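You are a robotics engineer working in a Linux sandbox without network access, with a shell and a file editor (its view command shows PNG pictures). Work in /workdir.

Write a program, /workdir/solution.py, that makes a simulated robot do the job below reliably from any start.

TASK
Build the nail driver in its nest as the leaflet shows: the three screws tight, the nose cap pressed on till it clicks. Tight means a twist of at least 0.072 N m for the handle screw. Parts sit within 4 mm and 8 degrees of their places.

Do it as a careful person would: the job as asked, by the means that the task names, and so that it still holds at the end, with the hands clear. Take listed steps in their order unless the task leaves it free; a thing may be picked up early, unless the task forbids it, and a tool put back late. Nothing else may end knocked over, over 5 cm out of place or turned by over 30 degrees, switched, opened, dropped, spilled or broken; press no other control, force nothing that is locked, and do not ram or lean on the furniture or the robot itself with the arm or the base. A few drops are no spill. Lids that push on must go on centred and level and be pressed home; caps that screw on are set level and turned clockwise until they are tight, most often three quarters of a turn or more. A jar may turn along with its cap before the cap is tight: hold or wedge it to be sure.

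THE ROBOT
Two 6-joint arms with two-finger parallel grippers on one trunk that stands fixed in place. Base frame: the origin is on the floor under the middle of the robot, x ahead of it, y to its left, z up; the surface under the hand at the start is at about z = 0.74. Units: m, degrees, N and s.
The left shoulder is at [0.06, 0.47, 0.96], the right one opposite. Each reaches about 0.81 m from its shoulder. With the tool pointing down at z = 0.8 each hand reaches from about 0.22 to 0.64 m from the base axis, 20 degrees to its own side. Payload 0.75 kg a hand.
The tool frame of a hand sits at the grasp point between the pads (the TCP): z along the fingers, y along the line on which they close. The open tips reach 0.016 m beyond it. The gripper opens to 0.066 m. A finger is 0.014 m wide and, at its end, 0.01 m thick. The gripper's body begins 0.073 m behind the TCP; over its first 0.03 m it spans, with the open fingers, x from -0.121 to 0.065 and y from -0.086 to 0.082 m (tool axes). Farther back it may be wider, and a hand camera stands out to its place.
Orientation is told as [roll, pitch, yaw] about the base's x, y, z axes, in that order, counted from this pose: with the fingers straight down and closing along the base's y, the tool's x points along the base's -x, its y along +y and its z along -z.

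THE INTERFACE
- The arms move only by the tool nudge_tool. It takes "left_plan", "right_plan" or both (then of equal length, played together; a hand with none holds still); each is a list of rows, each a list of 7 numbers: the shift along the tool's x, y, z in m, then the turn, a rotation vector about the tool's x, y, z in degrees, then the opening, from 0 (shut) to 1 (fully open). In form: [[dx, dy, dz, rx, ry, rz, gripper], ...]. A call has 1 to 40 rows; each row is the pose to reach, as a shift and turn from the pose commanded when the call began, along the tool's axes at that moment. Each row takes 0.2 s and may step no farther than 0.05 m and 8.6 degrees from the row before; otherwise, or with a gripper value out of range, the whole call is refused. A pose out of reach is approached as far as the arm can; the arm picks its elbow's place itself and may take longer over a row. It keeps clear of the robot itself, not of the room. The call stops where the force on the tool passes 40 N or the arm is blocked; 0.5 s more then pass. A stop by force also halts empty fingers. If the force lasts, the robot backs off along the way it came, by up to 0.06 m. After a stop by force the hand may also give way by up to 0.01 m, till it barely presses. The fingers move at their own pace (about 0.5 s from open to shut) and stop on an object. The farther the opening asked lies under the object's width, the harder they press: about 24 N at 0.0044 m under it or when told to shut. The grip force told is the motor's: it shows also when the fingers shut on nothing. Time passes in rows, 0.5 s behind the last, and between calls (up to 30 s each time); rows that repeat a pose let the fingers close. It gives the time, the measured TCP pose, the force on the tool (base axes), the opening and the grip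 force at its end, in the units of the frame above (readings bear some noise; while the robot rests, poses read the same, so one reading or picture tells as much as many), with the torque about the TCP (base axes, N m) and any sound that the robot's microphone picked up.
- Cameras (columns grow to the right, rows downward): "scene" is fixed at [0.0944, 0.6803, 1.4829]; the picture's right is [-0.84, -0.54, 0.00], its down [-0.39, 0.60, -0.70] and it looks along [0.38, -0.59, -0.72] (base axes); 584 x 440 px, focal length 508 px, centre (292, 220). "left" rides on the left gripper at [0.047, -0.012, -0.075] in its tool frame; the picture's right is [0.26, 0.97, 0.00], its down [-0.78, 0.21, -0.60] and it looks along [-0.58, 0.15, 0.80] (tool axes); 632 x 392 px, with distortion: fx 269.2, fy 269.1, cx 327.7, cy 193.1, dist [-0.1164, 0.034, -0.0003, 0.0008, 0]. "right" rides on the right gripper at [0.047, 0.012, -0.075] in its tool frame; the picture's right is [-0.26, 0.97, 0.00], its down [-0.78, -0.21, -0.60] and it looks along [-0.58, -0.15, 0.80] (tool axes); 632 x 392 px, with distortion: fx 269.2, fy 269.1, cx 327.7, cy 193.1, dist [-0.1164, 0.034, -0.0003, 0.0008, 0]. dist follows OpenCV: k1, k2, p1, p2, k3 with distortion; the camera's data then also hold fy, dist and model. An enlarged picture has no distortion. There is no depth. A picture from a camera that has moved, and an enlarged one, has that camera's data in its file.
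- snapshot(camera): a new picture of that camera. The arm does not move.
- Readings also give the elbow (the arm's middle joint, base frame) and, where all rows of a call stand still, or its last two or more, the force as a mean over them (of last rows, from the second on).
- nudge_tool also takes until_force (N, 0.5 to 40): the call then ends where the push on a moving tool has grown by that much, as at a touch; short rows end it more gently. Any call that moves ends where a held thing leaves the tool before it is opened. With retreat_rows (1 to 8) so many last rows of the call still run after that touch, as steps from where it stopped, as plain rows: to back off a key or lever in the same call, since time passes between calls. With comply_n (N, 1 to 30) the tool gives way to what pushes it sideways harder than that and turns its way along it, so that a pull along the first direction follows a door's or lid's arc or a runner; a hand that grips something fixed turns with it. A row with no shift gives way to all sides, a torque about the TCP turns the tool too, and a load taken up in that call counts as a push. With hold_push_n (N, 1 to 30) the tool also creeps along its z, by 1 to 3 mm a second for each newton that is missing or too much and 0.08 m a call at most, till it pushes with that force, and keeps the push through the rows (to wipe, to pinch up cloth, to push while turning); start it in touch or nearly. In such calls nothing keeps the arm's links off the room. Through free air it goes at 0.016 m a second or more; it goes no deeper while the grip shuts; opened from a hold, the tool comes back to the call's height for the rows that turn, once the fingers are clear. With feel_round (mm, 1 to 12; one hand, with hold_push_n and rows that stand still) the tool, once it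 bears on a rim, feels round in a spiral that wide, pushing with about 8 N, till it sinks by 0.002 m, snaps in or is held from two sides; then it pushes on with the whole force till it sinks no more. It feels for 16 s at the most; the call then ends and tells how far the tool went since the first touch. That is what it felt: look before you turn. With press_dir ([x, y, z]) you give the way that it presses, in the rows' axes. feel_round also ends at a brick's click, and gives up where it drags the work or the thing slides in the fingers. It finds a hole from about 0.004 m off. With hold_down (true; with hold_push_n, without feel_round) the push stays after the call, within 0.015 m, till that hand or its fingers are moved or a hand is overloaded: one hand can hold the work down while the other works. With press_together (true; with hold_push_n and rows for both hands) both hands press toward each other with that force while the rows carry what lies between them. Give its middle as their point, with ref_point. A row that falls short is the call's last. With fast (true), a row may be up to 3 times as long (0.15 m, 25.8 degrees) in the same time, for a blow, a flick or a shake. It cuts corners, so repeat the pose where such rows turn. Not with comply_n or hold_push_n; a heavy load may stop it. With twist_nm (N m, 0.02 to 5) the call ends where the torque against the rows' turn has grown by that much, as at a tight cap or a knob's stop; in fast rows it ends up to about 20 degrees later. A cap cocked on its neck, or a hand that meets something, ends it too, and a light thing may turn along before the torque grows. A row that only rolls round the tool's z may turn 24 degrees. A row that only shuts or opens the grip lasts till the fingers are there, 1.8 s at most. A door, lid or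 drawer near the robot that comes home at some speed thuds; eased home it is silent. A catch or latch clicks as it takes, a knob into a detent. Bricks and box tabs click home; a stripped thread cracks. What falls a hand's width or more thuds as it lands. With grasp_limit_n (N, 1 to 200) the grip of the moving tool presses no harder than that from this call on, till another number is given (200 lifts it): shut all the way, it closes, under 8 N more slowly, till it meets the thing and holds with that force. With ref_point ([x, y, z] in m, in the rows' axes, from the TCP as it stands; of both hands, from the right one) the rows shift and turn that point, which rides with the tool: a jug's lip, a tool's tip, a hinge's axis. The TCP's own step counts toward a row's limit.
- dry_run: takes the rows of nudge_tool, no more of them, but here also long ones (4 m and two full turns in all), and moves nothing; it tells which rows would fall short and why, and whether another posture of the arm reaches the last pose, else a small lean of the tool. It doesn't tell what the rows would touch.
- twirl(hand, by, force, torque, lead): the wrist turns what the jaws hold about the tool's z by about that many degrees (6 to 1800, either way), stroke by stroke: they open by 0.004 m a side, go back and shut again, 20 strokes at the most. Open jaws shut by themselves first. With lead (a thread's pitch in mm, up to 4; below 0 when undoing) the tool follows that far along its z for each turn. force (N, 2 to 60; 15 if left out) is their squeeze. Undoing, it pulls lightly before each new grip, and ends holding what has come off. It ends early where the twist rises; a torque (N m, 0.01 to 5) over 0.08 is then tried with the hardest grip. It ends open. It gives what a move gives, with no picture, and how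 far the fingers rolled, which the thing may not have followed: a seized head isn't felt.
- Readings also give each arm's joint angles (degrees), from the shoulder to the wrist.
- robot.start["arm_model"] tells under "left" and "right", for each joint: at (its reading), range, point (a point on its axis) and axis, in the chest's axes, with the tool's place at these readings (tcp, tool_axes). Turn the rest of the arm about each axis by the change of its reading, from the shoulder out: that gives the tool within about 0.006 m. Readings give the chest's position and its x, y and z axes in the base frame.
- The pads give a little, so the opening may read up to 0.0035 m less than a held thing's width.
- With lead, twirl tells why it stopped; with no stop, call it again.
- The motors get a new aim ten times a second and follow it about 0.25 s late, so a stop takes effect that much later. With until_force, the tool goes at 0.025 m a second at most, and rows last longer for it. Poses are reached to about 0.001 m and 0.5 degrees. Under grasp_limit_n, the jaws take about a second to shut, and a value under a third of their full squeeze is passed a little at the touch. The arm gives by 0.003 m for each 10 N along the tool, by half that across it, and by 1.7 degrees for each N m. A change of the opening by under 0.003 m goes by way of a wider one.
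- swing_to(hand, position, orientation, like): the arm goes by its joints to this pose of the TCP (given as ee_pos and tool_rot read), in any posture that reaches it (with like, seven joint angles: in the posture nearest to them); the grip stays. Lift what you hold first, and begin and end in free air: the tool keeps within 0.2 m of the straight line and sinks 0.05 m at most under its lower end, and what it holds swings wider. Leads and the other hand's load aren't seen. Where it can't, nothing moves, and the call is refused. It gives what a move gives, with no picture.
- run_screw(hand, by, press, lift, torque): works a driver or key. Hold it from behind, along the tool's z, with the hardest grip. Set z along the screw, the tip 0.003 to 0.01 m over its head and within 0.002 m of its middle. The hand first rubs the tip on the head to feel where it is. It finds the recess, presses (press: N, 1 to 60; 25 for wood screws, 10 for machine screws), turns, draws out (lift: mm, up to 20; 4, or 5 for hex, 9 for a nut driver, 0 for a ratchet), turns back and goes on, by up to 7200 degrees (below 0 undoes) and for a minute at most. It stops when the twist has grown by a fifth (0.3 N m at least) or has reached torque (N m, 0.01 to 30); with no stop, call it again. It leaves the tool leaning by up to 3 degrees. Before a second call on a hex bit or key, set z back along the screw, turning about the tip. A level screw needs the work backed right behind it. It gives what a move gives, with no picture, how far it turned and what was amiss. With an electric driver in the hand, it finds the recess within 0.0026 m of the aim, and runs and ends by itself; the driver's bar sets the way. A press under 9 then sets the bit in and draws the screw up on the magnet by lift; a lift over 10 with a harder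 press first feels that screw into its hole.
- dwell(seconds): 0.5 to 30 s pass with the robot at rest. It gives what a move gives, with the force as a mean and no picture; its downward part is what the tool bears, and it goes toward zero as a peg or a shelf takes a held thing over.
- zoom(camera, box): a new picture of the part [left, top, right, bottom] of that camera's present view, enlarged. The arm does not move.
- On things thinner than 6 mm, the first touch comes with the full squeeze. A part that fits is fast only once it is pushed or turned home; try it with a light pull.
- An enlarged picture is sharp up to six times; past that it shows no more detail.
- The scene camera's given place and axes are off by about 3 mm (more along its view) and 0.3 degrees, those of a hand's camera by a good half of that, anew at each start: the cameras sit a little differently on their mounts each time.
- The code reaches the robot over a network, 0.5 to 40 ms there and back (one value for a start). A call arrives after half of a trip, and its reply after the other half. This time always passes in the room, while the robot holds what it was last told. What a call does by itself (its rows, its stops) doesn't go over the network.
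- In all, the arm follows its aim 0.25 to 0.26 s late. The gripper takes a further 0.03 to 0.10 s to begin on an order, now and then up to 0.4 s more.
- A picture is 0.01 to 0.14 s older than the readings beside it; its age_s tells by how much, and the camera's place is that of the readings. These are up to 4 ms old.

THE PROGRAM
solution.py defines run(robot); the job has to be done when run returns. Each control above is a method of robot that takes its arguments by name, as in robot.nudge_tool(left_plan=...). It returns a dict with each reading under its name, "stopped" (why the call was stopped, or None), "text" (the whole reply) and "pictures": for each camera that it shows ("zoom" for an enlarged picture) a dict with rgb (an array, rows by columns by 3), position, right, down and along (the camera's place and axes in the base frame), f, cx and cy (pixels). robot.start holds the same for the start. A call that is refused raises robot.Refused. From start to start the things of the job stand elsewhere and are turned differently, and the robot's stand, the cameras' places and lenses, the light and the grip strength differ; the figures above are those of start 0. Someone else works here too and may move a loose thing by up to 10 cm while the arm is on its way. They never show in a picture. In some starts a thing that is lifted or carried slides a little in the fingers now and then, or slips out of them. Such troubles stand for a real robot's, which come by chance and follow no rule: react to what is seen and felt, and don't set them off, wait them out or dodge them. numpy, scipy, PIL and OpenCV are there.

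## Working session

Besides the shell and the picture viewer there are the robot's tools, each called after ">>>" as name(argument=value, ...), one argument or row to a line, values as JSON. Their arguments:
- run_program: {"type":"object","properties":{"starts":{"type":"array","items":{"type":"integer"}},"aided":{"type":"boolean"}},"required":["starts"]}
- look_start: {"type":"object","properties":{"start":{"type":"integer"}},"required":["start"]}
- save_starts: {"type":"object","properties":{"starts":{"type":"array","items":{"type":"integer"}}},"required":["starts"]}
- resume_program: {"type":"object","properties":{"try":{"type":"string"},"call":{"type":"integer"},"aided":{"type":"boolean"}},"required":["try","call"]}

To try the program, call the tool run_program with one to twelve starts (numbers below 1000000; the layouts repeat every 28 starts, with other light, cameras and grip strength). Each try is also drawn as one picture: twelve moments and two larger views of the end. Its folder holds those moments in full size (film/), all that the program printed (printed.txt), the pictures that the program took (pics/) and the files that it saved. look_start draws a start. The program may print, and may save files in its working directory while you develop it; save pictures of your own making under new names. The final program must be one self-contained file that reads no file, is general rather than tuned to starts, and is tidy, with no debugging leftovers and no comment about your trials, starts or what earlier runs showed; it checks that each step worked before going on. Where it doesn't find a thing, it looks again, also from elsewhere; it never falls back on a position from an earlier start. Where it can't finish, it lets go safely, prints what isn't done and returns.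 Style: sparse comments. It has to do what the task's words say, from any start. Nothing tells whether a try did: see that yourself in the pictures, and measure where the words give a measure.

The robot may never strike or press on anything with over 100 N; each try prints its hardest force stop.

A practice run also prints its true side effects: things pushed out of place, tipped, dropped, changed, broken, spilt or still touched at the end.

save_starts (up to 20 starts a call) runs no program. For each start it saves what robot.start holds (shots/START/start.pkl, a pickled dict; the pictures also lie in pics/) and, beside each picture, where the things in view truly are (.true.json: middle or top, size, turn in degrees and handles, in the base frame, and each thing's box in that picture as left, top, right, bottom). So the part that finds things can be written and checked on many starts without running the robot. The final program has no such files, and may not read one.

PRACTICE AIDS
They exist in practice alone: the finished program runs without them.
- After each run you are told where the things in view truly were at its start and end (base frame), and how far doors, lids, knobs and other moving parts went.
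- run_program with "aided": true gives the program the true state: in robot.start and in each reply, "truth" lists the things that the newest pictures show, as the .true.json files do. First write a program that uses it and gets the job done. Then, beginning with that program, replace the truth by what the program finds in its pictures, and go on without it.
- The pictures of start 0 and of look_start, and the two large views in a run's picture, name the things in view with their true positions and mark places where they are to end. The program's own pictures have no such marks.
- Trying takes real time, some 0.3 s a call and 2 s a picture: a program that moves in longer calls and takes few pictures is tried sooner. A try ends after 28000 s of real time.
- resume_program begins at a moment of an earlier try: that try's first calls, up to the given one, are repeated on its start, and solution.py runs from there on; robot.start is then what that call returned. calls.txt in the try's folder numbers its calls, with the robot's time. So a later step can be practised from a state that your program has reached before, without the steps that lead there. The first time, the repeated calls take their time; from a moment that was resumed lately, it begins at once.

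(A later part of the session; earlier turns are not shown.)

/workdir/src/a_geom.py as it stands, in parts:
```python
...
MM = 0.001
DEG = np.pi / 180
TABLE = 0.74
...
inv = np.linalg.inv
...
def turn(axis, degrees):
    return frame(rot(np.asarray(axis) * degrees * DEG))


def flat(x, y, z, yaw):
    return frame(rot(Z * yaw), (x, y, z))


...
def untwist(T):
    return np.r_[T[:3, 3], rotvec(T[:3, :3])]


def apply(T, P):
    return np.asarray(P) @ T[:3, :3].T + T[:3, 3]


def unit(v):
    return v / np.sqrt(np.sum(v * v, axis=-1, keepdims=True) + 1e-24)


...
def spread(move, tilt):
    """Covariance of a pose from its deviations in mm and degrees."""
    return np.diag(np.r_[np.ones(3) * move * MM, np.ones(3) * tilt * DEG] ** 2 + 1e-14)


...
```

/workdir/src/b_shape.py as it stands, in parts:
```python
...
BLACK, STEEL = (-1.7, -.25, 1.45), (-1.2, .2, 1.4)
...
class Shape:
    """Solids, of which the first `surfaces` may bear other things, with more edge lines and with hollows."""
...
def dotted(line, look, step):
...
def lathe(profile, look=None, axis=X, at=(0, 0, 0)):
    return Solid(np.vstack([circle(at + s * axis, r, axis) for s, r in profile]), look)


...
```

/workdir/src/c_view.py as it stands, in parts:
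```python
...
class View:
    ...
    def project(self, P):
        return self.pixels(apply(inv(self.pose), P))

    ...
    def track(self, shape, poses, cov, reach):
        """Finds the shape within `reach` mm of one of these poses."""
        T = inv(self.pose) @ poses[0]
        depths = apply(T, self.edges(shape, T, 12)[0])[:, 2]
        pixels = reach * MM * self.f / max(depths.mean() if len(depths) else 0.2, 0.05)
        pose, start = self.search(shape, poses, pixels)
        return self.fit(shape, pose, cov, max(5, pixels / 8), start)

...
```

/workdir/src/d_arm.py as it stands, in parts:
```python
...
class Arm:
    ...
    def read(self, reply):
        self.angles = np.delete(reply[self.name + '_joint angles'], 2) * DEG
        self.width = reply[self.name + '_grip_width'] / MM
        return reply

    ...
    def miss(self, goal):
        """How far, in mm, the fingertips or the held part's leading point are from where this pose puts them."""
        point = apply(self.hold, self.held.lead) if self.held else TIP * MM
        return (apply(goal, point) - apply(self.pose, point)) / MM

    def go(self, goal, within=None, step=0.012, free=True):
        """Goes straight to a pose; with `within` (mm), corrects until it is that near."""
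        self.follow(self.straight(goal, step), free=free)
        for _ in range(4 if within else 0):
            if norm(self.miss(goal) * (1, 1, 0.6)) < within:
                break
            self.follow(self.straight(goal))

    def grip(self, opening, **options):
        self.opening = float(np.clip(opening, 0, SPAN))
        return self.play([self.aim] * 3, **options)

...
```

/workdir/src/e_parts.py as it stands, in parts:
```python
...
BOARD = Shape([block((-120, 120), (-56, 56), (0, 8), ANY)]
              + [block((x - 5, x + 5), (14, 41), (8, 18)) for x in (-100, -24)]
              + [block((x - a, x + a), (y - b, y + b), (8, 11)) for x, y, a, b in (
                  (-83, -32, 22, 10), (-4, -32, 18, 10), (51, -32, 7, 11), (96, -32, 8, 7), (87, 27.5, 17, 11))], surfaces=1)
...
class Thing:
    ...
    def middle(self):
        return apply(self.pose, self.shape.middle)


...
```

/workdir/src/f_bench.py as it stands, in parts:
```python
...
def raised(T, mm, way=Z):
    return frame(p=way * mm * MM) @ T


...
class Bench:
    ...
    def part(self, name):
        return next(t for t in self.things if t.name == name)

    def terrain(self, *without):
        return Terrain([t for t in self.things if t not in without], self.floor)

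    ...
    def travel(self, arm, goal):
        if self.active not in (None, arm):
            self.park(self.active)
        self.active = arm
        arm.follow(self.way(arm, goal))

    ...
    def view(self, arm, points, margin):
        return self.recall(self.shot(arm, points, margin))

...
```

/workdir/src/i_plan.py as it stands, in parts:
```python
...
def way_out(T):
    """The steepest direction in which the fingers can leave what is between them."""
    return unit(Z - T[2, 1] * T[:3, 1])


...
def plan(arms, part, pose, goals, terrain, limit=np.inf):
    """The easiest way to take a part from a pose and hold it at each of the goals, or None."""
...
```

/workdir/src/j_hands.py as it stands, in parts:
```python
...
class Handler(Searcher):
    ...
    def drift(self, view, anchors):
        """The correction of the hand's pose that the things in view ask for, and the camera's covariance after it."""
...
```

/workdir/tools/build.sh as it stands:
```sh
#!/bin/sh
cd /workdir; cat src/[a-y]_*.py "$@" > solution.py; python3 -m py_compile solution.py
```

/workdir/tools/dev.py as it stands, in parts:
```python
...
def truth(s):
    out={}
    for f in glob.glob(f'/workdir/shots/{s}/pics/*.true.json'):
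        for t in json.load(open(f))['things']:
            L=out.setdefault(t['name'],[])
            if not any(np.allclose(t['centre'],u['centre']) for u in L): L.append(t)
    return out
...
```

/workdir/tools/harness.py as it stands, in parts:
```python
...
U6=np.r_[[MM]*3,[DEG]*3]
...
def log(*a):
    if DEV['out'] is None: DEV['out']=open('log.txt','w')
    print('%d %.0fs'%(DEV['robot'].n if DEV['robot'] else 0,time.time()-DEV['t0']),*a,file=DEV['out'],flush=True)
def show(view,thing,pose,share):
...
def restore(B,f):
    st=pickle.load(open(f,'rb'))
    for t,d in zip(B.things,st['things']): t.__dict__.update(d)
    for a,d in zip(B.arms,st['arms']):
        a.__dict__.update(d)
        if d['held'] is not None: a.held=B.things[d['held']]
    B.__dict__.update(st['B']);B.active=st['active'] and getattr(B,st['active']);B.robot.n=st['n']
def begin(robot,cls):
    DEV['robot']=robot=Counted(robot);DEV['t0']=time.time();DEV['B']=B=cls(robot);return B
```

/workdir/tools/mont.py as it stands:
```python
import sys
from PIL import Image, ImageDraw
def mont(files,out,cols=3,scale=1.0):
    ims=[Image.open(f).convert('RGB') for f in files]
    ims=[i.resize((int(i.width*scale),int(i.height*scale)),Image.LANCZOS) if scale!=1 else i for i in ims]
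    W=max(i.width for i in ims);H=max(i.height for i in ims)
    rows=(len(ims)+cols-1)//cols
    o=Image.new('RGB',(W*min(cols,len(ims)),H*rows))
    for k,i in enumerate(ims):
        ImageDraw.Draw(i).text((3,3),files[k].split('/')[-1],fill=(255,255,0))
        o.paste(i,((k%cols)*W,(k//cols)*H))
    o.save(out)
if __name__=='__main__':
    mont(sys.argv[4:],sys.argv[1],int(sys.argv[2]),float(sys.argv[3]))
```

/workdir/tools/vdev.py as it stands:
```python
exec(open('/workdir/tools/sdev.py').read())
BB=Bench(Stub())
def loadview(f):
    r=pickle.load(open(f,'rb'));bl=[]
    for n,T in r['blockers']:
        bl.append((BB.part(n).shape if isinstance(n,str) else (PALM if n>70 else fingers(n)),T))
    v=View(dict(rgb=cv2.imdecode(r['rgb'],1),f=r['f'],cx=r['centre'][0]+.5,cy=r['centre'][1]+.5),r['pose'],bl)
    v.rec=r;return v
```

View /tmp/m.png

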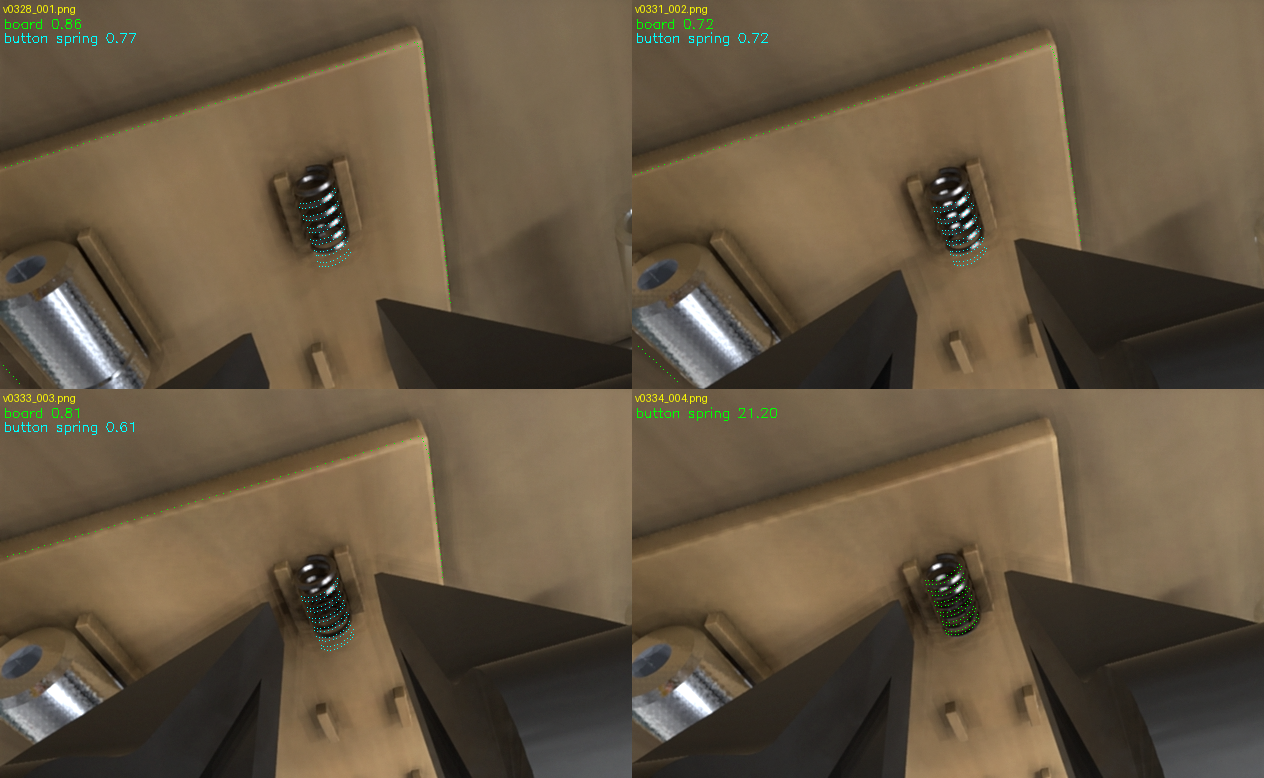

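```bash
cd /workdir; cat > /tmp/x4.py <<'EOF'
def tr(B,name): return [(t['centre'],t.get('tilt'),t.get('yaw')) for t in B.robot.truth if name in t['name']]
def run(robot):
    B=begin(robot,Handler)
    try:
        restore(B,'/workdir/runs/019_start3/state_ram_spring.pkl')
        half=B.parts[0];part=B.parts[5]
        move=plan(B.arms,part,part.pose,[half.pose@part.home],B.terrain(part))
        arm,grasp,stance=move.arm,move.grasp,move.pick
        arm.opening=grasp.width+2*stance.gap
        way=way_out(stance.tool)
        B.travel(arm,raised(stance.tool,35,way))
        def wide():
            v=B.view(arm,apply(B.board.pose,BOARD.corners),10)
            d,c=B.drift(v,[B.board])
            log('drift',(apply(d,part.middle)-part.middle)/MM,np.sqrt(np.diag(c))/U6)
            return d
        d=wide()
        pose=inv(d)@part.pose;tool=pose@stance.spin@grasp.pose
        def look(tag):
            v=B.view(arm,part.middle[None],14)
            show(v,part,pose,arm.width)
            log(tag,arm.width,arm.miss(tool),tr(B,'button spring'))
        arm.go(raised(tool,16,way),1.2)
        wide()
        arm.go(tool,1.2,0.005)
        wide()
        look('down')
        arm.go(raised(tool,-7),step=0.003,free=False);look('board')
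        arm.go(raised(tool,8),0.8)
        arm.grip(13)
        arm.go(raised(tool,5),0.8)
        look('over')
        arm.go(raised(tool,-4),step=0.003,free=False);look('rails')
        arm.grip(0);look('0')
        arm.go(raised(tool,25));look('up')
    except Exception:
        log(traceback.format_exc())
EOF
tools/build.sh tools/harness.py /tmp/x4.py
```

```text
(no output)
```

>>> resume_program(
  try="019_start3",
  call=326,
  aided=true,
)

```text
start 3: the program ran to its end; ended at 564 s after 21 calls; force stops 0; side effects: nd small is still touched; picture: runs/021_start3/film.png
truly, at the start (base frame, m): pegged handle half middle [0.374, 0.23, 0.751], turned -128.0 degrees; collared nail tube middle [0.611, -0.11, 0.762], turned -14.0 degrees; brass ram middle [0.564, -0.056, 0.757], turned -15.0 degrees; ram spring middle [0.545, -0.128, 0.757], turned -15.0 degrees; nylon buffer middle [0.531, -0.181, 0.759], turned -15.0 degrees; release button middle [0.521, 0.062, 0.747], turned -110.0 degrees; button spring middle [0.52, -0.225, 0.752], turned -15.0 degrees; drilled handle half middle [0.588, 0.219, 0.749], turned -161.0 degrees; handle screw middle [0.631, -0.311, 0.754], turned -4.0 degrees; handle screw middle [0.372, -0.297, 0.754], turned 69.0 degrees; handle screw middle [0.391, -0.17, 0.754], turned -54.0 degrees; chrome nose cap middle [0.58, -0.231, 0.759], turned -14.0 degrees; electric cross screwdriver middle [0.437, -0.372, 0.899], turned -90.0 degrees; way bar (green end pushed in: it drives in; red: o middle [0.433, -0.372, 0.848], slid to 0.005 (shut -0.005, open 0.005); cross screwdriver middle [0.527, -0.372, 0.837], turned -90.0 degrees; screw stand middle [0.345, -0.276, 0.751], turned -92.0 degrees
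truly, at the end (base frame, m): pegged handle half middle [0.42, -0.01, 0.757], turned -90.0 degrees; collared nail tube middle [0.463, -0.127, 0.763], turned -179.0 degrees; brass ram middle [0.462, -0.033, 0.763], turned -180.0 degrees; ram spring middle [0.462, 0.013, 0.763], turned 0.0 degrees; nylon buffer middle [0.462, 0.04, 0.763], turned -180.0 degrees; release button middle [0.521, 0.062, 0.747], turned -110.0 degrees; button spring middle [0.52, -0.225, 0.778], turned -15.0 degrees; drilled handle half middle [0.588, 0.219, 0.749], turned -161.0 degrees; handle screw middle [0.631, -0.311, 0.754], turned -4.0 degrees; handle screw middle [0.391, -0.17, 0.754], turned -54.0 degrees; chrome nose cap middle [0.58, -0.232, 0.759], turned 164.0 degrees; works board middle [0.575, -0.14, 0.749], turned -105.0 degrees; screwdriver block middle [0.483, -0.372, 0.775], turned -90.0 degrees; cross screwdriver middle [0.527, -0.372, 0.837], turned -90.0 degrees; way bar (green end pushed in: it drives in; red: o middle [0.433, -0.372, 0.848], slid to 0.005 (shut -0.005, open 0.005); screw stand middle [0.345, -0.276, 0.751], turned -92.0 degrees
truly, parts that move: way bar (green end pushed in: it drives in; red: o slides from -5 (shut) to 5 (open) mm: 5 at the start, 5 to 5 on the way, 5 at the end
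```

```bash
cd /workdir; cat runs/021_start3/log.txt; python3 tools/mont.py /tmp/m.png 3 0.8 runs/021_start3/v03*.png
```

```text
328 10s drift [ 0.56 -0.62  0.46] [1.02 0.9  0.38 0.22 0.32 0.32]
331 13s drift [ 1.02 -0.36  0.98] [0.98 0.82 0.44 0.23 0.38 0.28]
334 16s drift [ 0.91 -0.55  0.91] [0.89 0.71 0.49 0.22 0.4  0.25]
335 17s down 21.2 [-0.6   0.22  0.25] [([0.521, -0.224, 0.753], 90, -15.0)]
337 18s board 21.2 [-0.7   0.31  4.53] [([0.521, -0.224, 0.753], 90, -15.0)]
341 21s over 13.4 [ 0.58 -0.37 -5.34] [([0.521, -0.224, 0.753], 90, -15.0)]
343 24s rails 13.4 [-0.51 -0.58  2.42] [([0.521, -0.224, 0.753], 90, -15.0)]
345 26s 0 7.8 [-0.26 -1.6   2.18] [([0.521, -0.223, 0.753], 90, -14.0)]
347 28s up 7.8 [  0.25   0.33 -22.76] [([0.52, -0.225, 0.778], 90, -15.0)]
```

View /tmp/m.png

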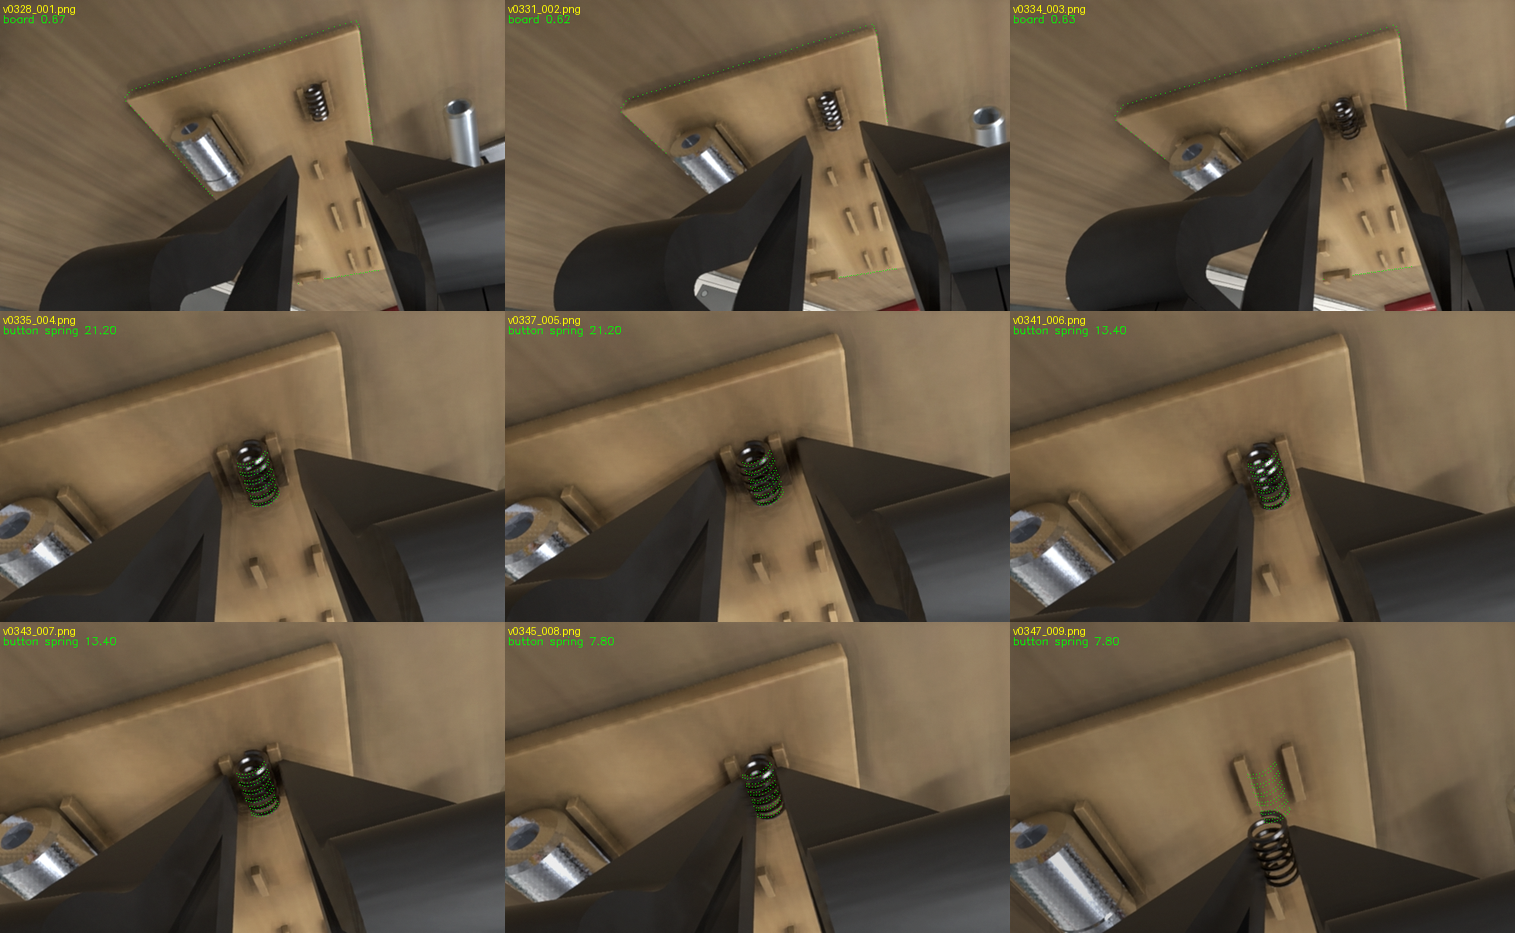

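```bash
cd /workdir; cat > /tmp/a.py <<'EOF'
exec(open('/workdir/tools/vdev.py').read())
ims=[]
for f in sorted(glob.glob('runs/019_start3/v0*.pkl'))+sorted(glob.glob('runs/021_start3/v0*.pkl')):
    v=loadview(f)
    for n,T,s in v.rec['fits']:
        if 'spring' in n:
            uv=v.project(apply(T,BB.part(n).shape.corners));c=(uv.min(0)+uv.max(0))/2;r=np.ptp(uv,axis=0).max()*.8
            if f.endswith('347_009.pkl'): c=c+(0,70)
            M=np.array([[125/r,0,125-c[0]*125/r],[0,125/r,125-c[1]*125/r]])
            im=cv2.warpAffine(np.clip(v.rgb*1.5,0,255).astype(np.uint8),M,(250,250),flags=cv2.INTER_CUBIC)
            cv2.putText(im,f[-13:-4],(2,12),0,.4,(255,255,0));ims.append(im)
ims=ims[:14]+ims[-10:]
while len(ims)%6: ims.append(ims[0]*0)
cv2.imwrite('/tmp/m.png',np.vstack([np.hstack(ims[i:i+6]) for i in range(0,len(ims),6)])[...,::-1])
for s in range(28):
    T=truth(s)
    if 'works board' not in T: continue
    b=T['works board'][0];F=flat(*b['centre'][:2],TABLE,b['yaw']*DEG)
    print(s,*[ (apply(inv(F),T[n][0]['centre'])/MM)[:2].round(0) if n in T else None for n in ('brass ram','ram spring','nylon buffer','button spring','chrome nose cap','collared nail tube')])
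EOF
python3 /tmp/a.py
```

```text
0 [-79. -32.] [ -5. -32.] [ 51. -32.] [ 95. -32.] [87. 27.] [-38.  27.]
8 [-78. -32.] [ -4. -31.] [ 51. -31.] [ 96. -31.] [87. 28.] [-38.  27.]
20 [-78. -32.] [ -4. -32.] [ 51. -32.] [ 96. -32.] [87. 28.] [-37.  27.]
```

View /tmp/m.png

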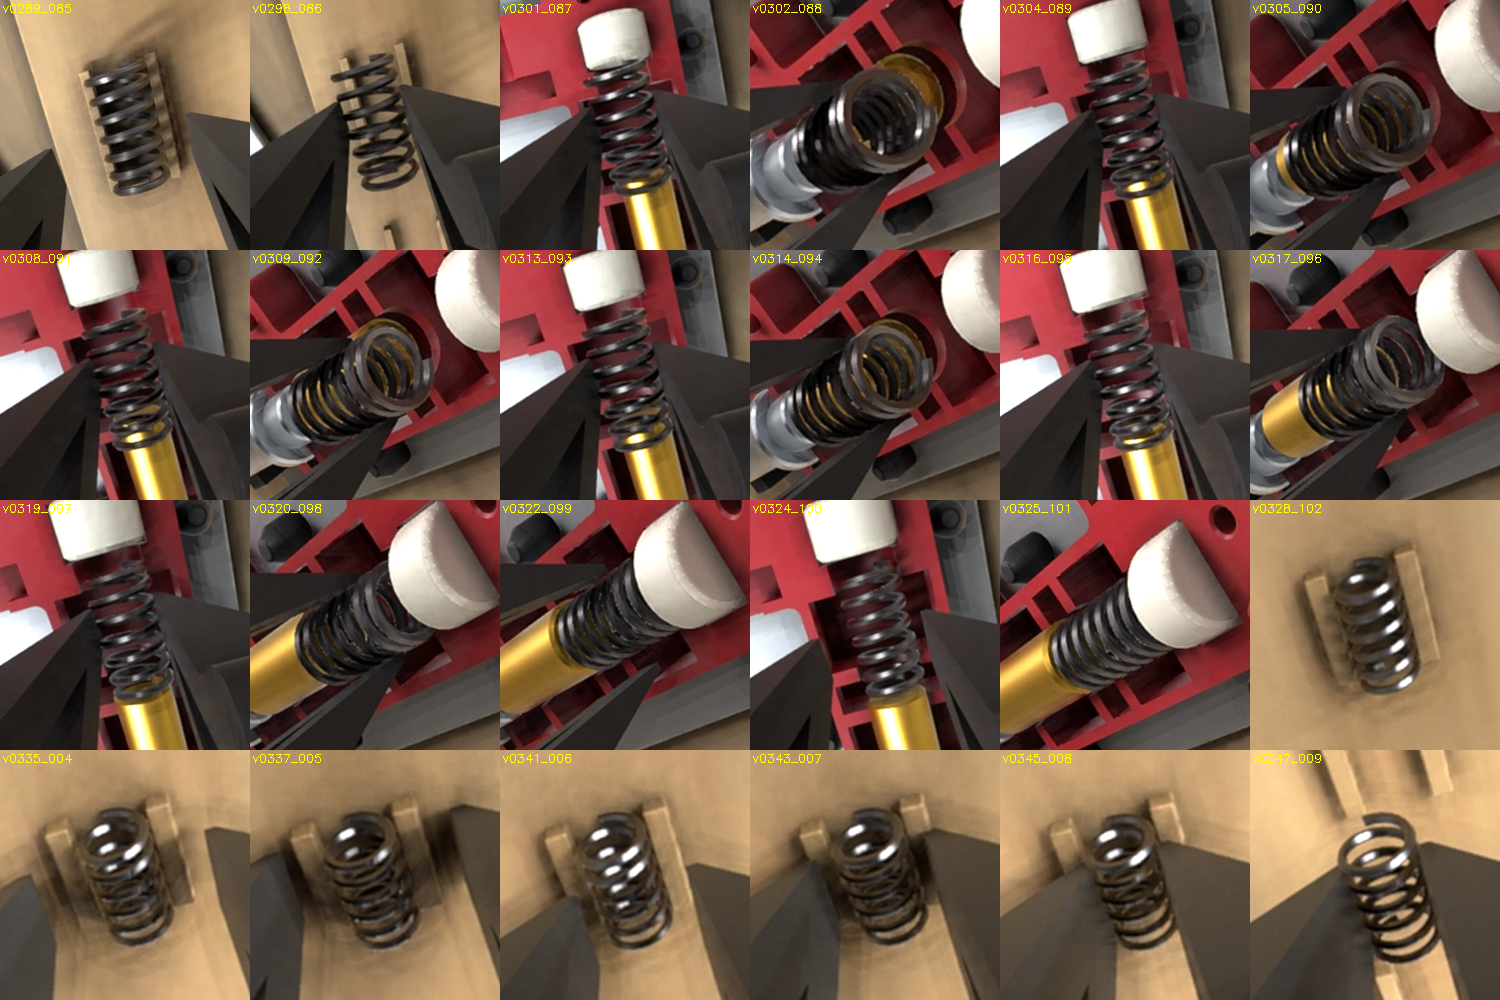

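```bash
cd /workdir; cat > /tmp/a.py <<'EOF'
exec(open('/workdir/tools/vdev.py').read())
class Spring2(Shape):
    def __init__(self, length, radius, wire, turns, look=STEEL):
        super().__init__([lathe([(-length / 2, radius+wire), (length / 2, radius+wire)])])
        t = np.linspace(-0.5, 0.5, int(turns * 24))
        a = 2 * np.pi * turns * (t + 0.5)
        self.helix, self.wire = np.c_[length * t, radius * np.sin(a), -radius * np.cos(a)] * MM, wire*MM
        self.pitch=length/turns*MM;self.look=look
    def edges(self, T, step):
        eye=inv(T)[:3,3]
        rows=dotted(self.helix,self.look,step)
        P,along=rows[:,:3],rows[:,3:6]
        sight=unit(eye-P)
        front=np.sum(unit(P[:,1:])*unit(sight[:,1:]),axis=1)>-0.2
        keep=front|(abs(P[:,0])>self.helix[-1,0]-self.pitch)
        aside=self.wire*unit(np.cross(along,sight))
        return np.vstack([np.c_[P+s*aside,s*along,rows[:,6:]][keep] for s in (1,-1)])
S={'ram spring':Spring2(36,8.1,.85,7),'button spring':Spring2(16,4.0,.55,6)}
def views():
  for f in sorted(glob.glob('runs/019_start3/v0*.pkl'))+sorted(glob.glob('runs/021_start3/v0*.pkl')):
    v=loadview(f)
    for n,T,s in v.rec['fits']:
        if 'spring' in n and not f.endswith('347_009.pkl'):
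            v.blockers=[b for b in v.blockers if b[0] is not BB.part(n).shape]
            yield f,v,n,T
def crop(v,n,T,T2,f,txt):
    uv=v.project(apply(T,BB.part(n).shape.corners));c=(uv.min(0)+uv.max(0))/2;r=np.ptp(uv,axis=0).max()*.8
    M=np.array([[125/r,0,125-c[0]*125/r],[0,125/r,125-c[1]*125/r]])
    im=cv2.warpAffine(np.clip(v.rgb*1.5,0,255).astype(np.uint8),M,(250,250),flags=cv2.INTER_CUBIC)
    for p in v.edges(S[n],inv(v.pose)@T2,2)[1]:
        q=np.int32(M@np.r_[p,1]+.5)
        if (q>=0).all() and (q<250).all(): im[q[1],q[0]]=(0,255,0)
    cv2.putText(im,f[-13:-4]+txt,(2,12),0,.4,(255,255,0));return im
if __name__=='__main__':
  ims=[]
  for f,v,n,T in views():
    t=time.time()
    cov=spread([2,1,1],[20,2,2])
    T2,_,sh=v.track(S[n],[T@turn(X,a) for a in range(0,360,30)],cov,4)
    d=untwist(inv(T)@T2)/U6
    print(f[-13:-4],n,'%.2f'%sh,d,'%.2fs'%(time.time()-t))
    ims.append(crop(v,n,T,T2,f,' %.2f'%sh))
  ims=ims[:14]+ims[-10:]
  while len(ims)%6: ims.append(ims[0]*0)
  cv2.imwrite('/tmp/m.png',np.vstack([np.hstack(ims[i:i+6]) for i in range(0,len(ims),6)])[...,::-1])
EOF
python3 /tmp/a.py
```

```text
v0289_085 ram spring 0.42 [  1.93   1.42   0.19 117.64  -0.72   0.2 ] 0.41s
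v0298_086 ram spring 0.29 [-2.99  0.63 -0.31  3.72  0.32 -0.23] 0.21s
v0301_087 ram spring 0.46 [ 0.37 -0.18  0.22 31.26  0.88  0.11] 0.23s
v0302_088 ram spring 0.34 [ 2.97 -0.35  2.01 86.31 -0.6   0.2 ] 0.29s
v0304_089 ram spring 0.45 [ 1.27  0.65  0.27 86.7  -0.32  0.83] 0.20s
v0305_090 ram spring 0.42 [  4.52   0.13   2.32 143.44   0.47   0.44] 0.27s
v0308_091 ram spring 0.42 [ 0.71 -0.    0.24 55.1  -0.76  0.73] 0.22s
v0309_092 ram spring 0.47 [ 4.78 -0.04  2.31 86.7  -1.25  0.82] 0.25s
v0313_093 ram spring 0.46 [ 1.26 -0.08  0.07 89.72 -1.42  0.  ] 0.17s
v0314_094 ram spring 0.49 [ 4.65  0.14  2.41 84.95 -0.71  0.9 ] 0.23s
v0316_095 ram spring 0.43 [ 1.32 -0.11  0.53 87.75 -0.59  0.04] 0.18s
v0317_096 ram spring 0.48 [ 0.49 -0.09  0.32 61.58 -0.31  0.45] 0.20s
v0319_097 ram spring 0.44 [ 1.25 -0.11 -0.02 89.73 -0.51 -0.72] 0.17s
v0320_098 ram spring 0.39 [  1.92  -1.47   0.75 172.18   0.46   1.92] 0.18s
v0322_099 ram spring 0.55 [-2.96 -2.67 -1.62 25.17  0.52  0.33] 0.18s
v0324_100 ram spring 0.46 [ 0.63  0.11  0.2  29.73 -0.01  0.39] 0.17s
v0325_101 ram spring 0.55 [ 0.44  0.02  0.22 27.09 -0.73 -0.18] 0.17s
v0328_102 button spring 0.58 [  -1.06   -0.29    0.28 -125.3    -0.23    1.05] 0.10s
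v0335_004 button spring 0.49 [-0.57  0.38  0.12  1.7   0.82 -0.01] 0.11s
v0337_005 button spring 0.48 [-0.98  1.55  0.7  -5.74  0.76  0.58] 0.08s
v0341_006 button spring 0.45 [ -1.25   0.73   0.48 -62.58  -0.16   0.02] 0.07s
v0343_007 button spring 0.53 [ -1.05  -0.45   0.32 -88.47   0.39   0.99] 0.09s
v0345_008 button spring 0.40 [ -2.12  -0.     0.87 -82.88   0.06   0.11] 0.10s
```

View /tmp/m.png

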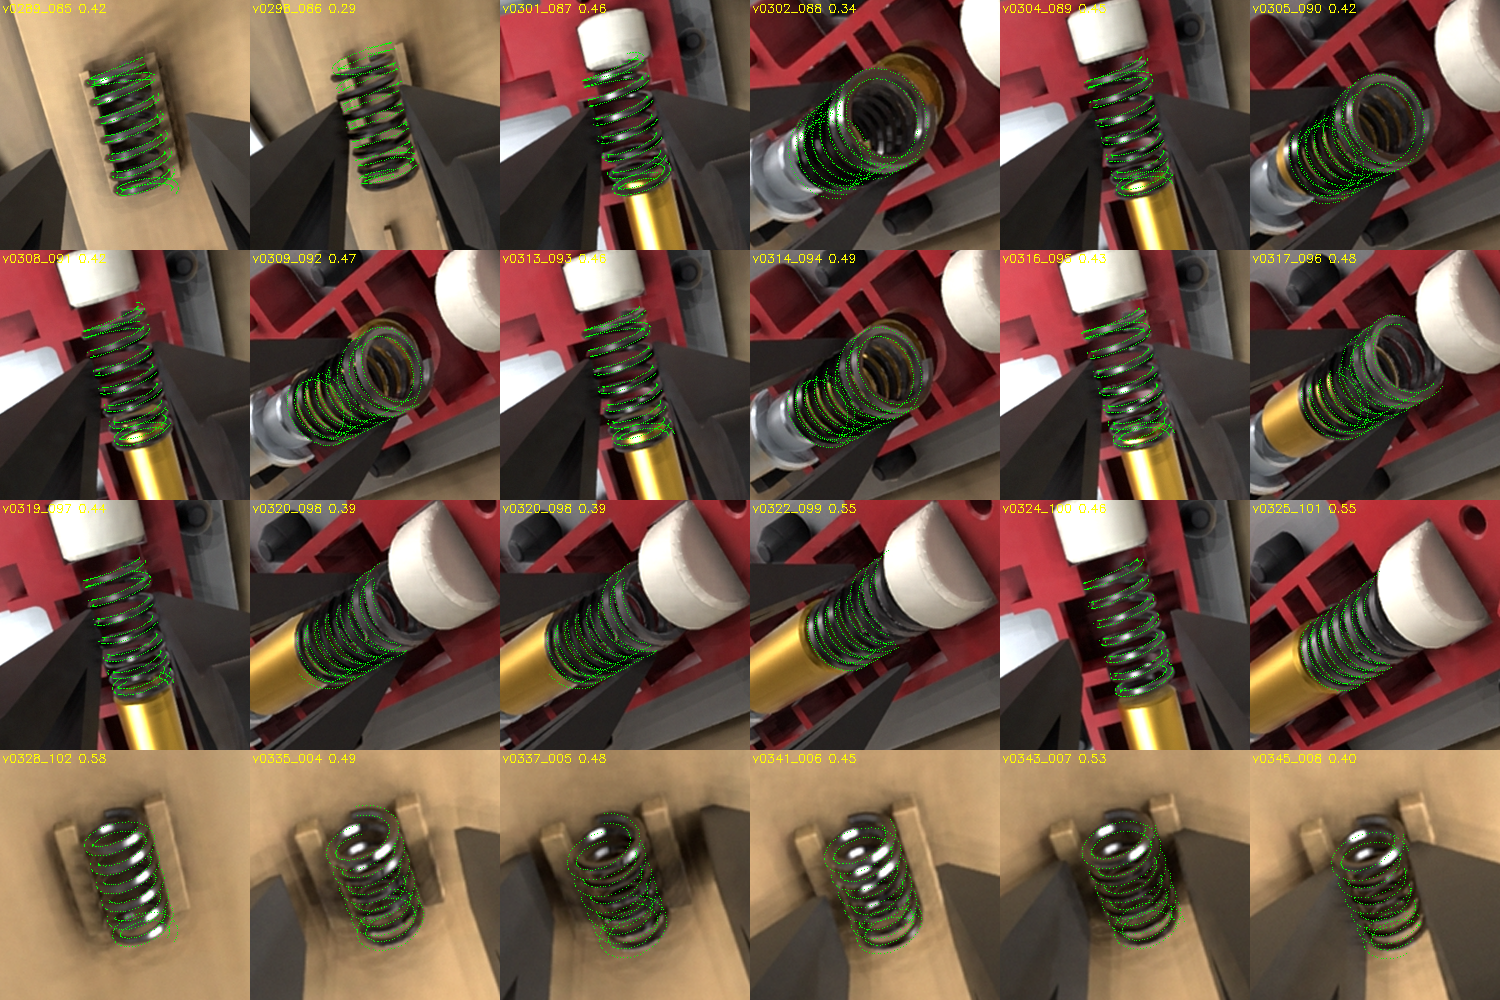

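```bash
cd /workdir; cat > /tmp/b.py <<'EOF'
__name__='x'
exec(open('/tmp/a.py').read())
def cyl(L,r,look): return Shape([lathe([(-L/2,r),(L/2,r)],look)])
S={'ram spring':cyl(35.5,8.8,(-1,0,0)),'button spring':cyl(15.5,4.5,(-1,0,0))}
G={'ram spring':4.5,'button spring':2.5}
ims=[]
for f,v,n,T in views():
    t=time.time()
    C=inv(v.pose)@T
    k=int(G[n]*MM*v.f/C[2,3])|1
    # steel-ness: unsaturated and not bright
    s=v.soft;tint=np.log(s)@np.float32([-1,0,1])
    tint=np.minimum(tint,-0.05)-np.maximum(np.log(cv2.morphologyEx(s[...,0],cv2.MORPH_OPEN,np.ones((k,k)))/np.median(s[...,0]))+.3,0)
    tint=cv2.morphologyEx(tint,cv2.MORPH_CLOSE,cv2.getStructuringElement(cv2.MORPH_ELLIPSE,(k,k)))
    v.soft=np.float32(np.dstack([30*np.exp(-tint)]*3))
    rgb=v.rgb;v.rgb=np.uint8(np.clip(v.soft,0,255))
    cov=spread([3,1,1],[1,2,2])
    T2,_,sh=v.track(S[n],[T],cov,4)
    d=untwist(inv(T)@T2)/U6
    print(f[-13:-4],n,'%.2f'%sh,d,'%.2fs'%(time.time()-t))
    ims.append(crop(v,n,T,T2,f,' %.2f'%sh))
ims=ims[:14]+ims[-10:]
cv2.imwrite('/tmp/m.png',np.vstack([np.hstack(ims[i:i+6]) for i in range(0,len(ims),6)])[...,::-1])
EOF
python3 /tmp/b.py
```

```text
v0289_085 ram spring 0.32 [-1.43  0.66 -0.03 -0.01 -0.02  0.26] 0.08s
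v0298_086 ram spring 0.28 [-2.1   0.13  0.21  0.01  0.05  0.31] 0.05s
v0301_087 ram spring 0.42 [-0.86  0.39  0.1  -0.   -0.15 -1.13] 0.06s
v0302_088 ram spring 0.21 [-0.1  -0.67  0.09  0.01 -0.5   0.17] 0.07s
v0304_089 ram spring 0.43 [-0.8  -0.02  0.38 -0.01  0.05  0.35] 0.06s
v0305_090 ram spring 0.30 [ 6.63 -0.16  1.3  -0.    1.06  0.14] 0.07s
v0308_091 ram spring 0.40 [ 1.11 -0.24  0.35  0.   -0.18 -0.73] 0.06s
v0309_092 ram spring 0.25 [4.74 0.03 0.7  0.02 0.55 0.01] 0.07s
v0313_093 ram spring 0.37 [ 0.93 -0.23  0.12  0.01 -0.26 -0.2 ] 0.06s
v0314_094 ram spring 0.25 [ 4.91 -0.06  0.81 -0.03  0.76 -0.11] 0.07s
v0316_095 ram spring 0.39 [ 0.66 -0.28 -0.17 -0.02 -0.07 -0.88] 0.06s
v0317_096 ram spring 0.43 [ 1.41  0.06 -0.   -0.04  1.93  0.46] 0.06s
v0319_097 ram spring 0.37 [ 0.72 -0.18 -0.    0.    0.3   0.85] 0.06s
v0320_098 ram spring 0.32 [ 0.69 -1.32  0.27 -0.02 -0.03  1.23] 0.06s
v0322_099 ram spring 0.36 [-3.47 -1.25 -0.89  0.02  0.9  -1.24] 0.06s
v0324_100 ram spring 0.40 [-0.27  0.13 -0.03 -0.02 -0.03  0.32] 0.06s
v0325_101 ram spring 0.63 [-0.52  0.06 -0.12 -0.    0.09  0.17] 0.06s
v0328_102 button spring 0.31 [ 0.19  0.94 -0.1  -0.01  0.1   0.08] 0.05s
v0335_004 button spring 0.31 [-0.09  1.46  0.14 -0.01 -0.15  0.31] 0.05s
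v0337_005 button spring 0.36 [-0.27  1.9   0.21 -0.01 -0.15  0.32] 0.05s
v0341_006 button spring 0.38 [-0.7   0.22 -0.24 -0.01 -0.3  -0.26] 0.05s
v0343_007 button spring 0.25 [-0.07  0.8   0.03 -0.01 -0.07  0.29] 0.05s
v0345_008 button spring 0.19 [-1.46 -1.51 -0.33  0.   -0.15 -0.37] 0.05s
```

View /tmp/m.png

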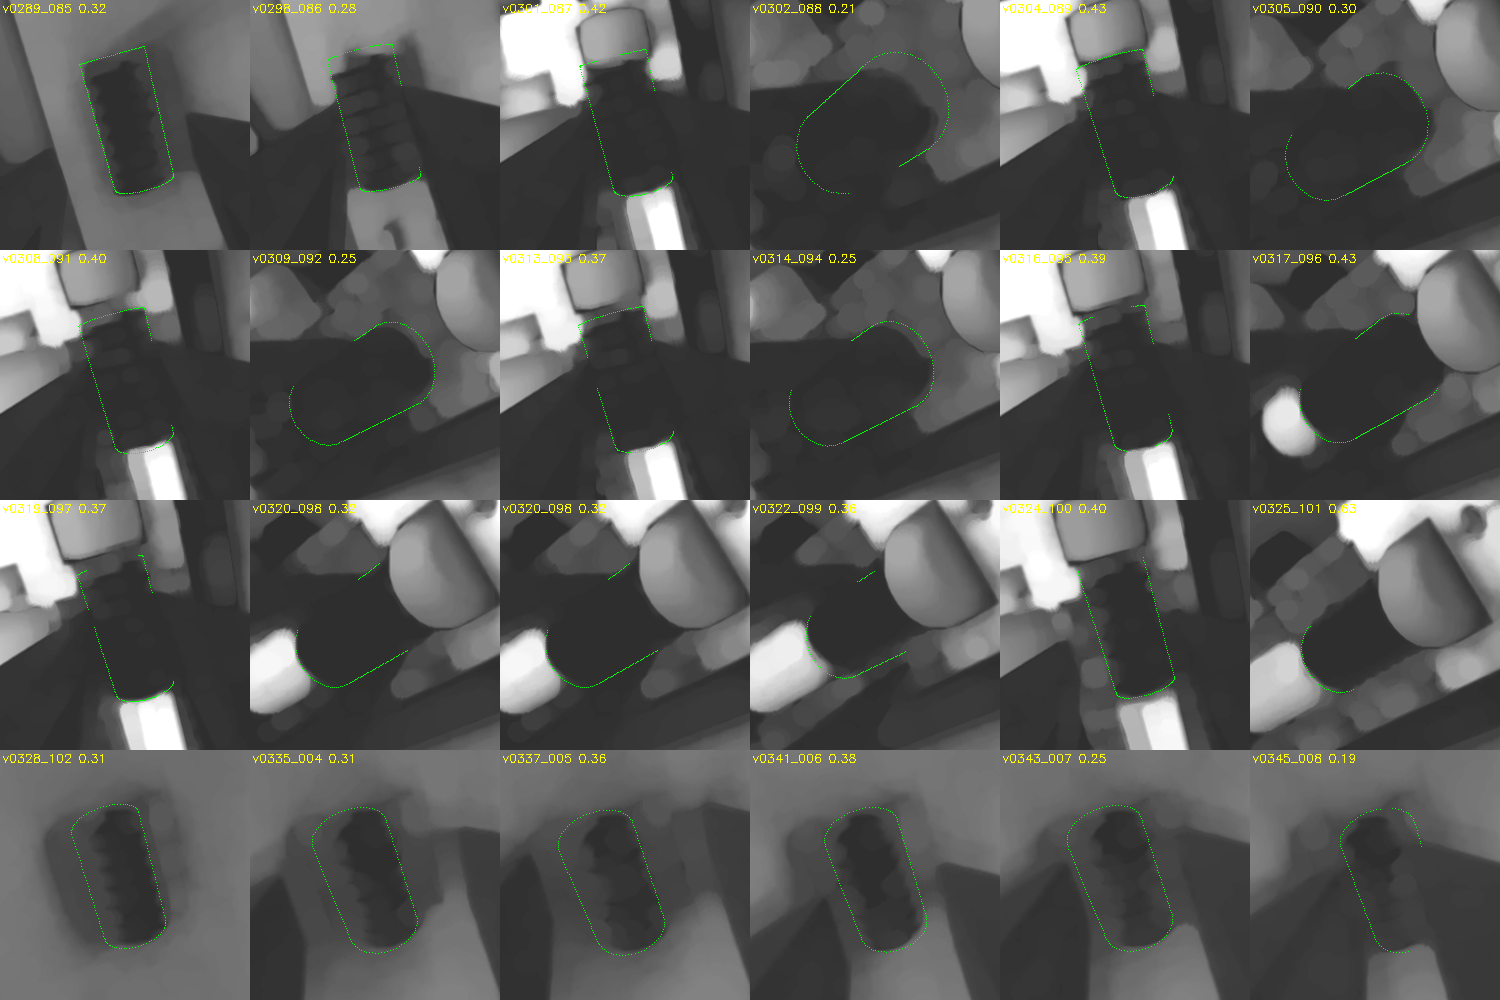

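```bash
cd /workdir; cat > /tmp/b.py <<'EOF'
__name__='x'
import copy,sys
exec(open('/tmp/a.py').read())
def cyl(L,r,look): return Shape([lathe([(-L/2,r),(L/2,r)],look)])
mode=sys.argv[1]
look={'r':(-1,0,0),'t':(-1.3,0,0.7),'n':(-1.3,0,0.7)}[mode]
S={'ram spring':cyl(35,8.6,look),'button spring':cyl(15.3,4.3,look)}
G={'ram spring':5.2,'button spring':2.7}
def filled(v,pitch,depth):
    w=copy.copy(v);k=int(pitch*MM*v.f/depth)|1
    K=cv2.getStructuringElement(cv2.MORPH_ELLIPSE,(k,k))
    if mode=='r': soft=cv2.morphologyEx(v.soft,cv2.MORPH_OPEN,K)
    elif mode=='n': soft=v.soft
    else:
        red=cv2.morphologyEx(v.soft[...,0],cv2.MORPH_OPEN,K)
        blue=cv2.morphologyEx(np.minimum(v.soft[...,2]/v.soft[...,0],0.95),cv2.MORPH_CLOSE,K)
        soft=np.dstack([red,red,red*blue])
    scale=min(1,5/k)
    w.soft=cv2.GaussianBlur(cv2.resize(soft,None,fx=scale,fy=scale,interpolation=cv2.INTER_AREA),(0,0),.7)
    w.f,w.centre,w.size=v.f*scale,(v.centre+.5)*scale-.5,np.array(w.soft.shape[1::-1])
    w.blockers=[(s,b,lo*scale-2,hi*scale+2) for s,b,lo,hi in v.blockers]
    return w
ims=[]
for f,v,n,T in views():
    t=time.time()
    C=inv(v.pose)@T
    w=filled(v,G[n],C[2,3])
    cov=spread([3,1,1],[1,2,2])
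    T2,c,sh=w.track(S[n],[T],cov,4)
    d=untwist(inv(T)@T2)/U6
    print(f[-13:-4],n,'%.2f'%sh,d[:3],np.sqrt(np.diag(c))[:3]/MM)
    ims.append(crop(v,n,T,T2,f,' %.2f'%sh))
ims=ims[:14]+ims[-10:]
cv2.imwrite('/tmp/m%s.png'%mode,np.vstack([np.hstack(ims[i:i+6]) for i in range(0,len(ims),6)])[...,::-1])
EOF
python3 /tmp/b.py r > /tmp/r.txt;python3 /tmp/b.py t > /tmp/t.txt; python3 /tmp/b.py n > /tmp/n.txt; paste <(cut -c1-48 /tmp/r.txt) <(cut -d' ' -f4- /tmp/t.txt) <(cut -d' ' -f4- /tmp/n.txt|cut -c1-26)
```

```text
v0289_085 ram spring 0.50 [-1.09 -0.04  0.01] [0	0.45 [-1.2  -0.14  0.02] [0.67 0.83 0.97]	0.64 [-0.89 -0.08 -0.01] [
v0298_086 ram spring 0.30 [-0.05 -0.02 -0.03] [0	0.45 [-2.11 -0.12 -0.03] [0.69 0.76 0.97]	0.57 [-1.59 -0.03 -0.09] [
v0301_087 ram spring 0.52 [ 0.57 -0.51  0.02] [0	0.62 [ 0.54 -0.08 -0.05] [0.89 0.71 0.99]	0.57 [-0.06 -0.02 -0.13] [
v0302_088 ram spring 0.40 [-0.35  0.01 -0.02] [2	0.49 [-0.11 -0.25  0.03] [2.56 0.65 0.9 ]	0.45 [-0.32 -0.19 -0.07] [
v0304_089 ram spring 0.50 [-1.18  0.19  0.01] [0	0.60 [-0.91 -0.03  0.05] [0.85 0.6  0.97]	0.44 [-1.21 -0.01  0.03] [
v0305_090 ram spring 0.30 [0.23 0.02 0.07] [2.68	0.40 [ 0.4  -0.11  0.11] [2.68 0.55 0.94]	0.50 [ 0.41 -0.13  0.11] [
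v0308_091 ram spring 0.56 [ 0.47  0.06 -0.08] [1	0.54 [ 0.41 -0.2  -0.03] [1.02 0.74 0.97]	0.44 [ 0.74 -0.07 -0.04] [
v0309_092 ram spring 0.35 [1.29 0.22 0.23] [2.16	0.50 [1.43 0.   0.26] [2.07 0.52 0.94]	0.55 [0.86 0.02 0.15] [2.5
v0313_093 ram spring 0.46 [ 0.61 -0.13 -0.  ] [0	0.50 [ 0.73 -0.12  0.01] [0.88 0.67 0.96]	0.44 [ 1.14 -0.04 -0.01] [
v0314_094 ram spring 0.40 [0.89 0.04 0.18] [1.98	0.55 [ 1.1  -0.09  0.23] [1.97 0.56 0.92]	0.60 [ 1.23 -0.1   0.25] [
v0316_095 ram spring 0.36 [ 0.66 -0.    0.02] [1	0.54 [ 0.84 -0.26  0.03] [1.03 0.64 0.97]	0.53 [ 1.08 -0.09  0.01] [
v0317_096 ram spring 0.44 [-0.02 -0.17 -0.02] [2	0.81 [ 0.09 -0.24 -0.01] [2.06 0.48 0.89]	0.73 [ 0.56 -0.45  0.1 ] [
v0319_097 ram spring 0.46 [ 0.53 -0.25  0.11] [1	0.55 [ 0.99 -0.11  0.07] [0.93 0.7  0.96]	0.52 [ 0.9  -0.05  0.07] [
v0320_098 ram spring 0.36 [ 0.49 -0.22  0.08] [2	0.36 [ 0.41 -0.25  0.07] [2.16 0.91 0.91]	0.55 [ 0.5  -0.26  0.08] [
v0322_099 ram spring 0.40 [-0.12  0.21  0.01] [2	0.30 [-0.09 -0.21 -0.04] [2.98 0.82 0.99]	0.20 [-0.03 -0.22 -0.03] [
v0324_100 ram spring 0.44 [-2.18 -0.17 -0.08] [1	0.41 [ 0.18  0.04 -0.  ] [1.12 0.6  0.99]	0.56 [ 0.44  0.08 -0.  ] [
v0325_101 ram spring 0.00 [ 0.  0. -0.] [3. 1. 1	0.00 [ 0.  0. -0.] [3. 1. 1.]	0.00 [ 0.  0. -0.] [3. 1. 
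v0328_102 button spring 0.91 [0.47 0.   0.04] [0	0.86 [ 0.5   0.04 -0.03] [0.67 0.23 0.95]	0.77 [ 0.18 -0.07 -0.  ] [
v0335_004 button spring 0.86 [-0.08 -0.2  -0.12]	0.64 [-0.08 -0.18 -0.12] [0.94 0.31 0.93]	0.82 [-0.39 -0.26 -0.11] [
v0337_005 button spring 0.95 [-0.1   0.44 -0.01]	0.73 [-0.2  0.3  0. ] [1.11 0.32 0.91]	0.63 [-0.67  0.07  0.05] [
v0341_006 button spring 0.73 [-0.36  0.19 -0.02]	0.68 [-0.08  0.33  0.05] [1.04 0.28 0.94]	0.95 [-0.78  0.12 -0.06] [
v0343_007 button spring 0.45 [ 0.37 -0.28 -0.12]	0.53 [ 0.33 -0.33 -0.12] [1.09 0.36 0.93]	0.54 [-0.23 -0.06 -0.1 ] [
v0345_008 button spring 0.81 [-0.66 -0.43 -0.04]	0.62 [-0.47 -0.51 -0.  ] [1.08 0.35 0.92]	0.50 [-1.15 -0.29 -0.02] [
```

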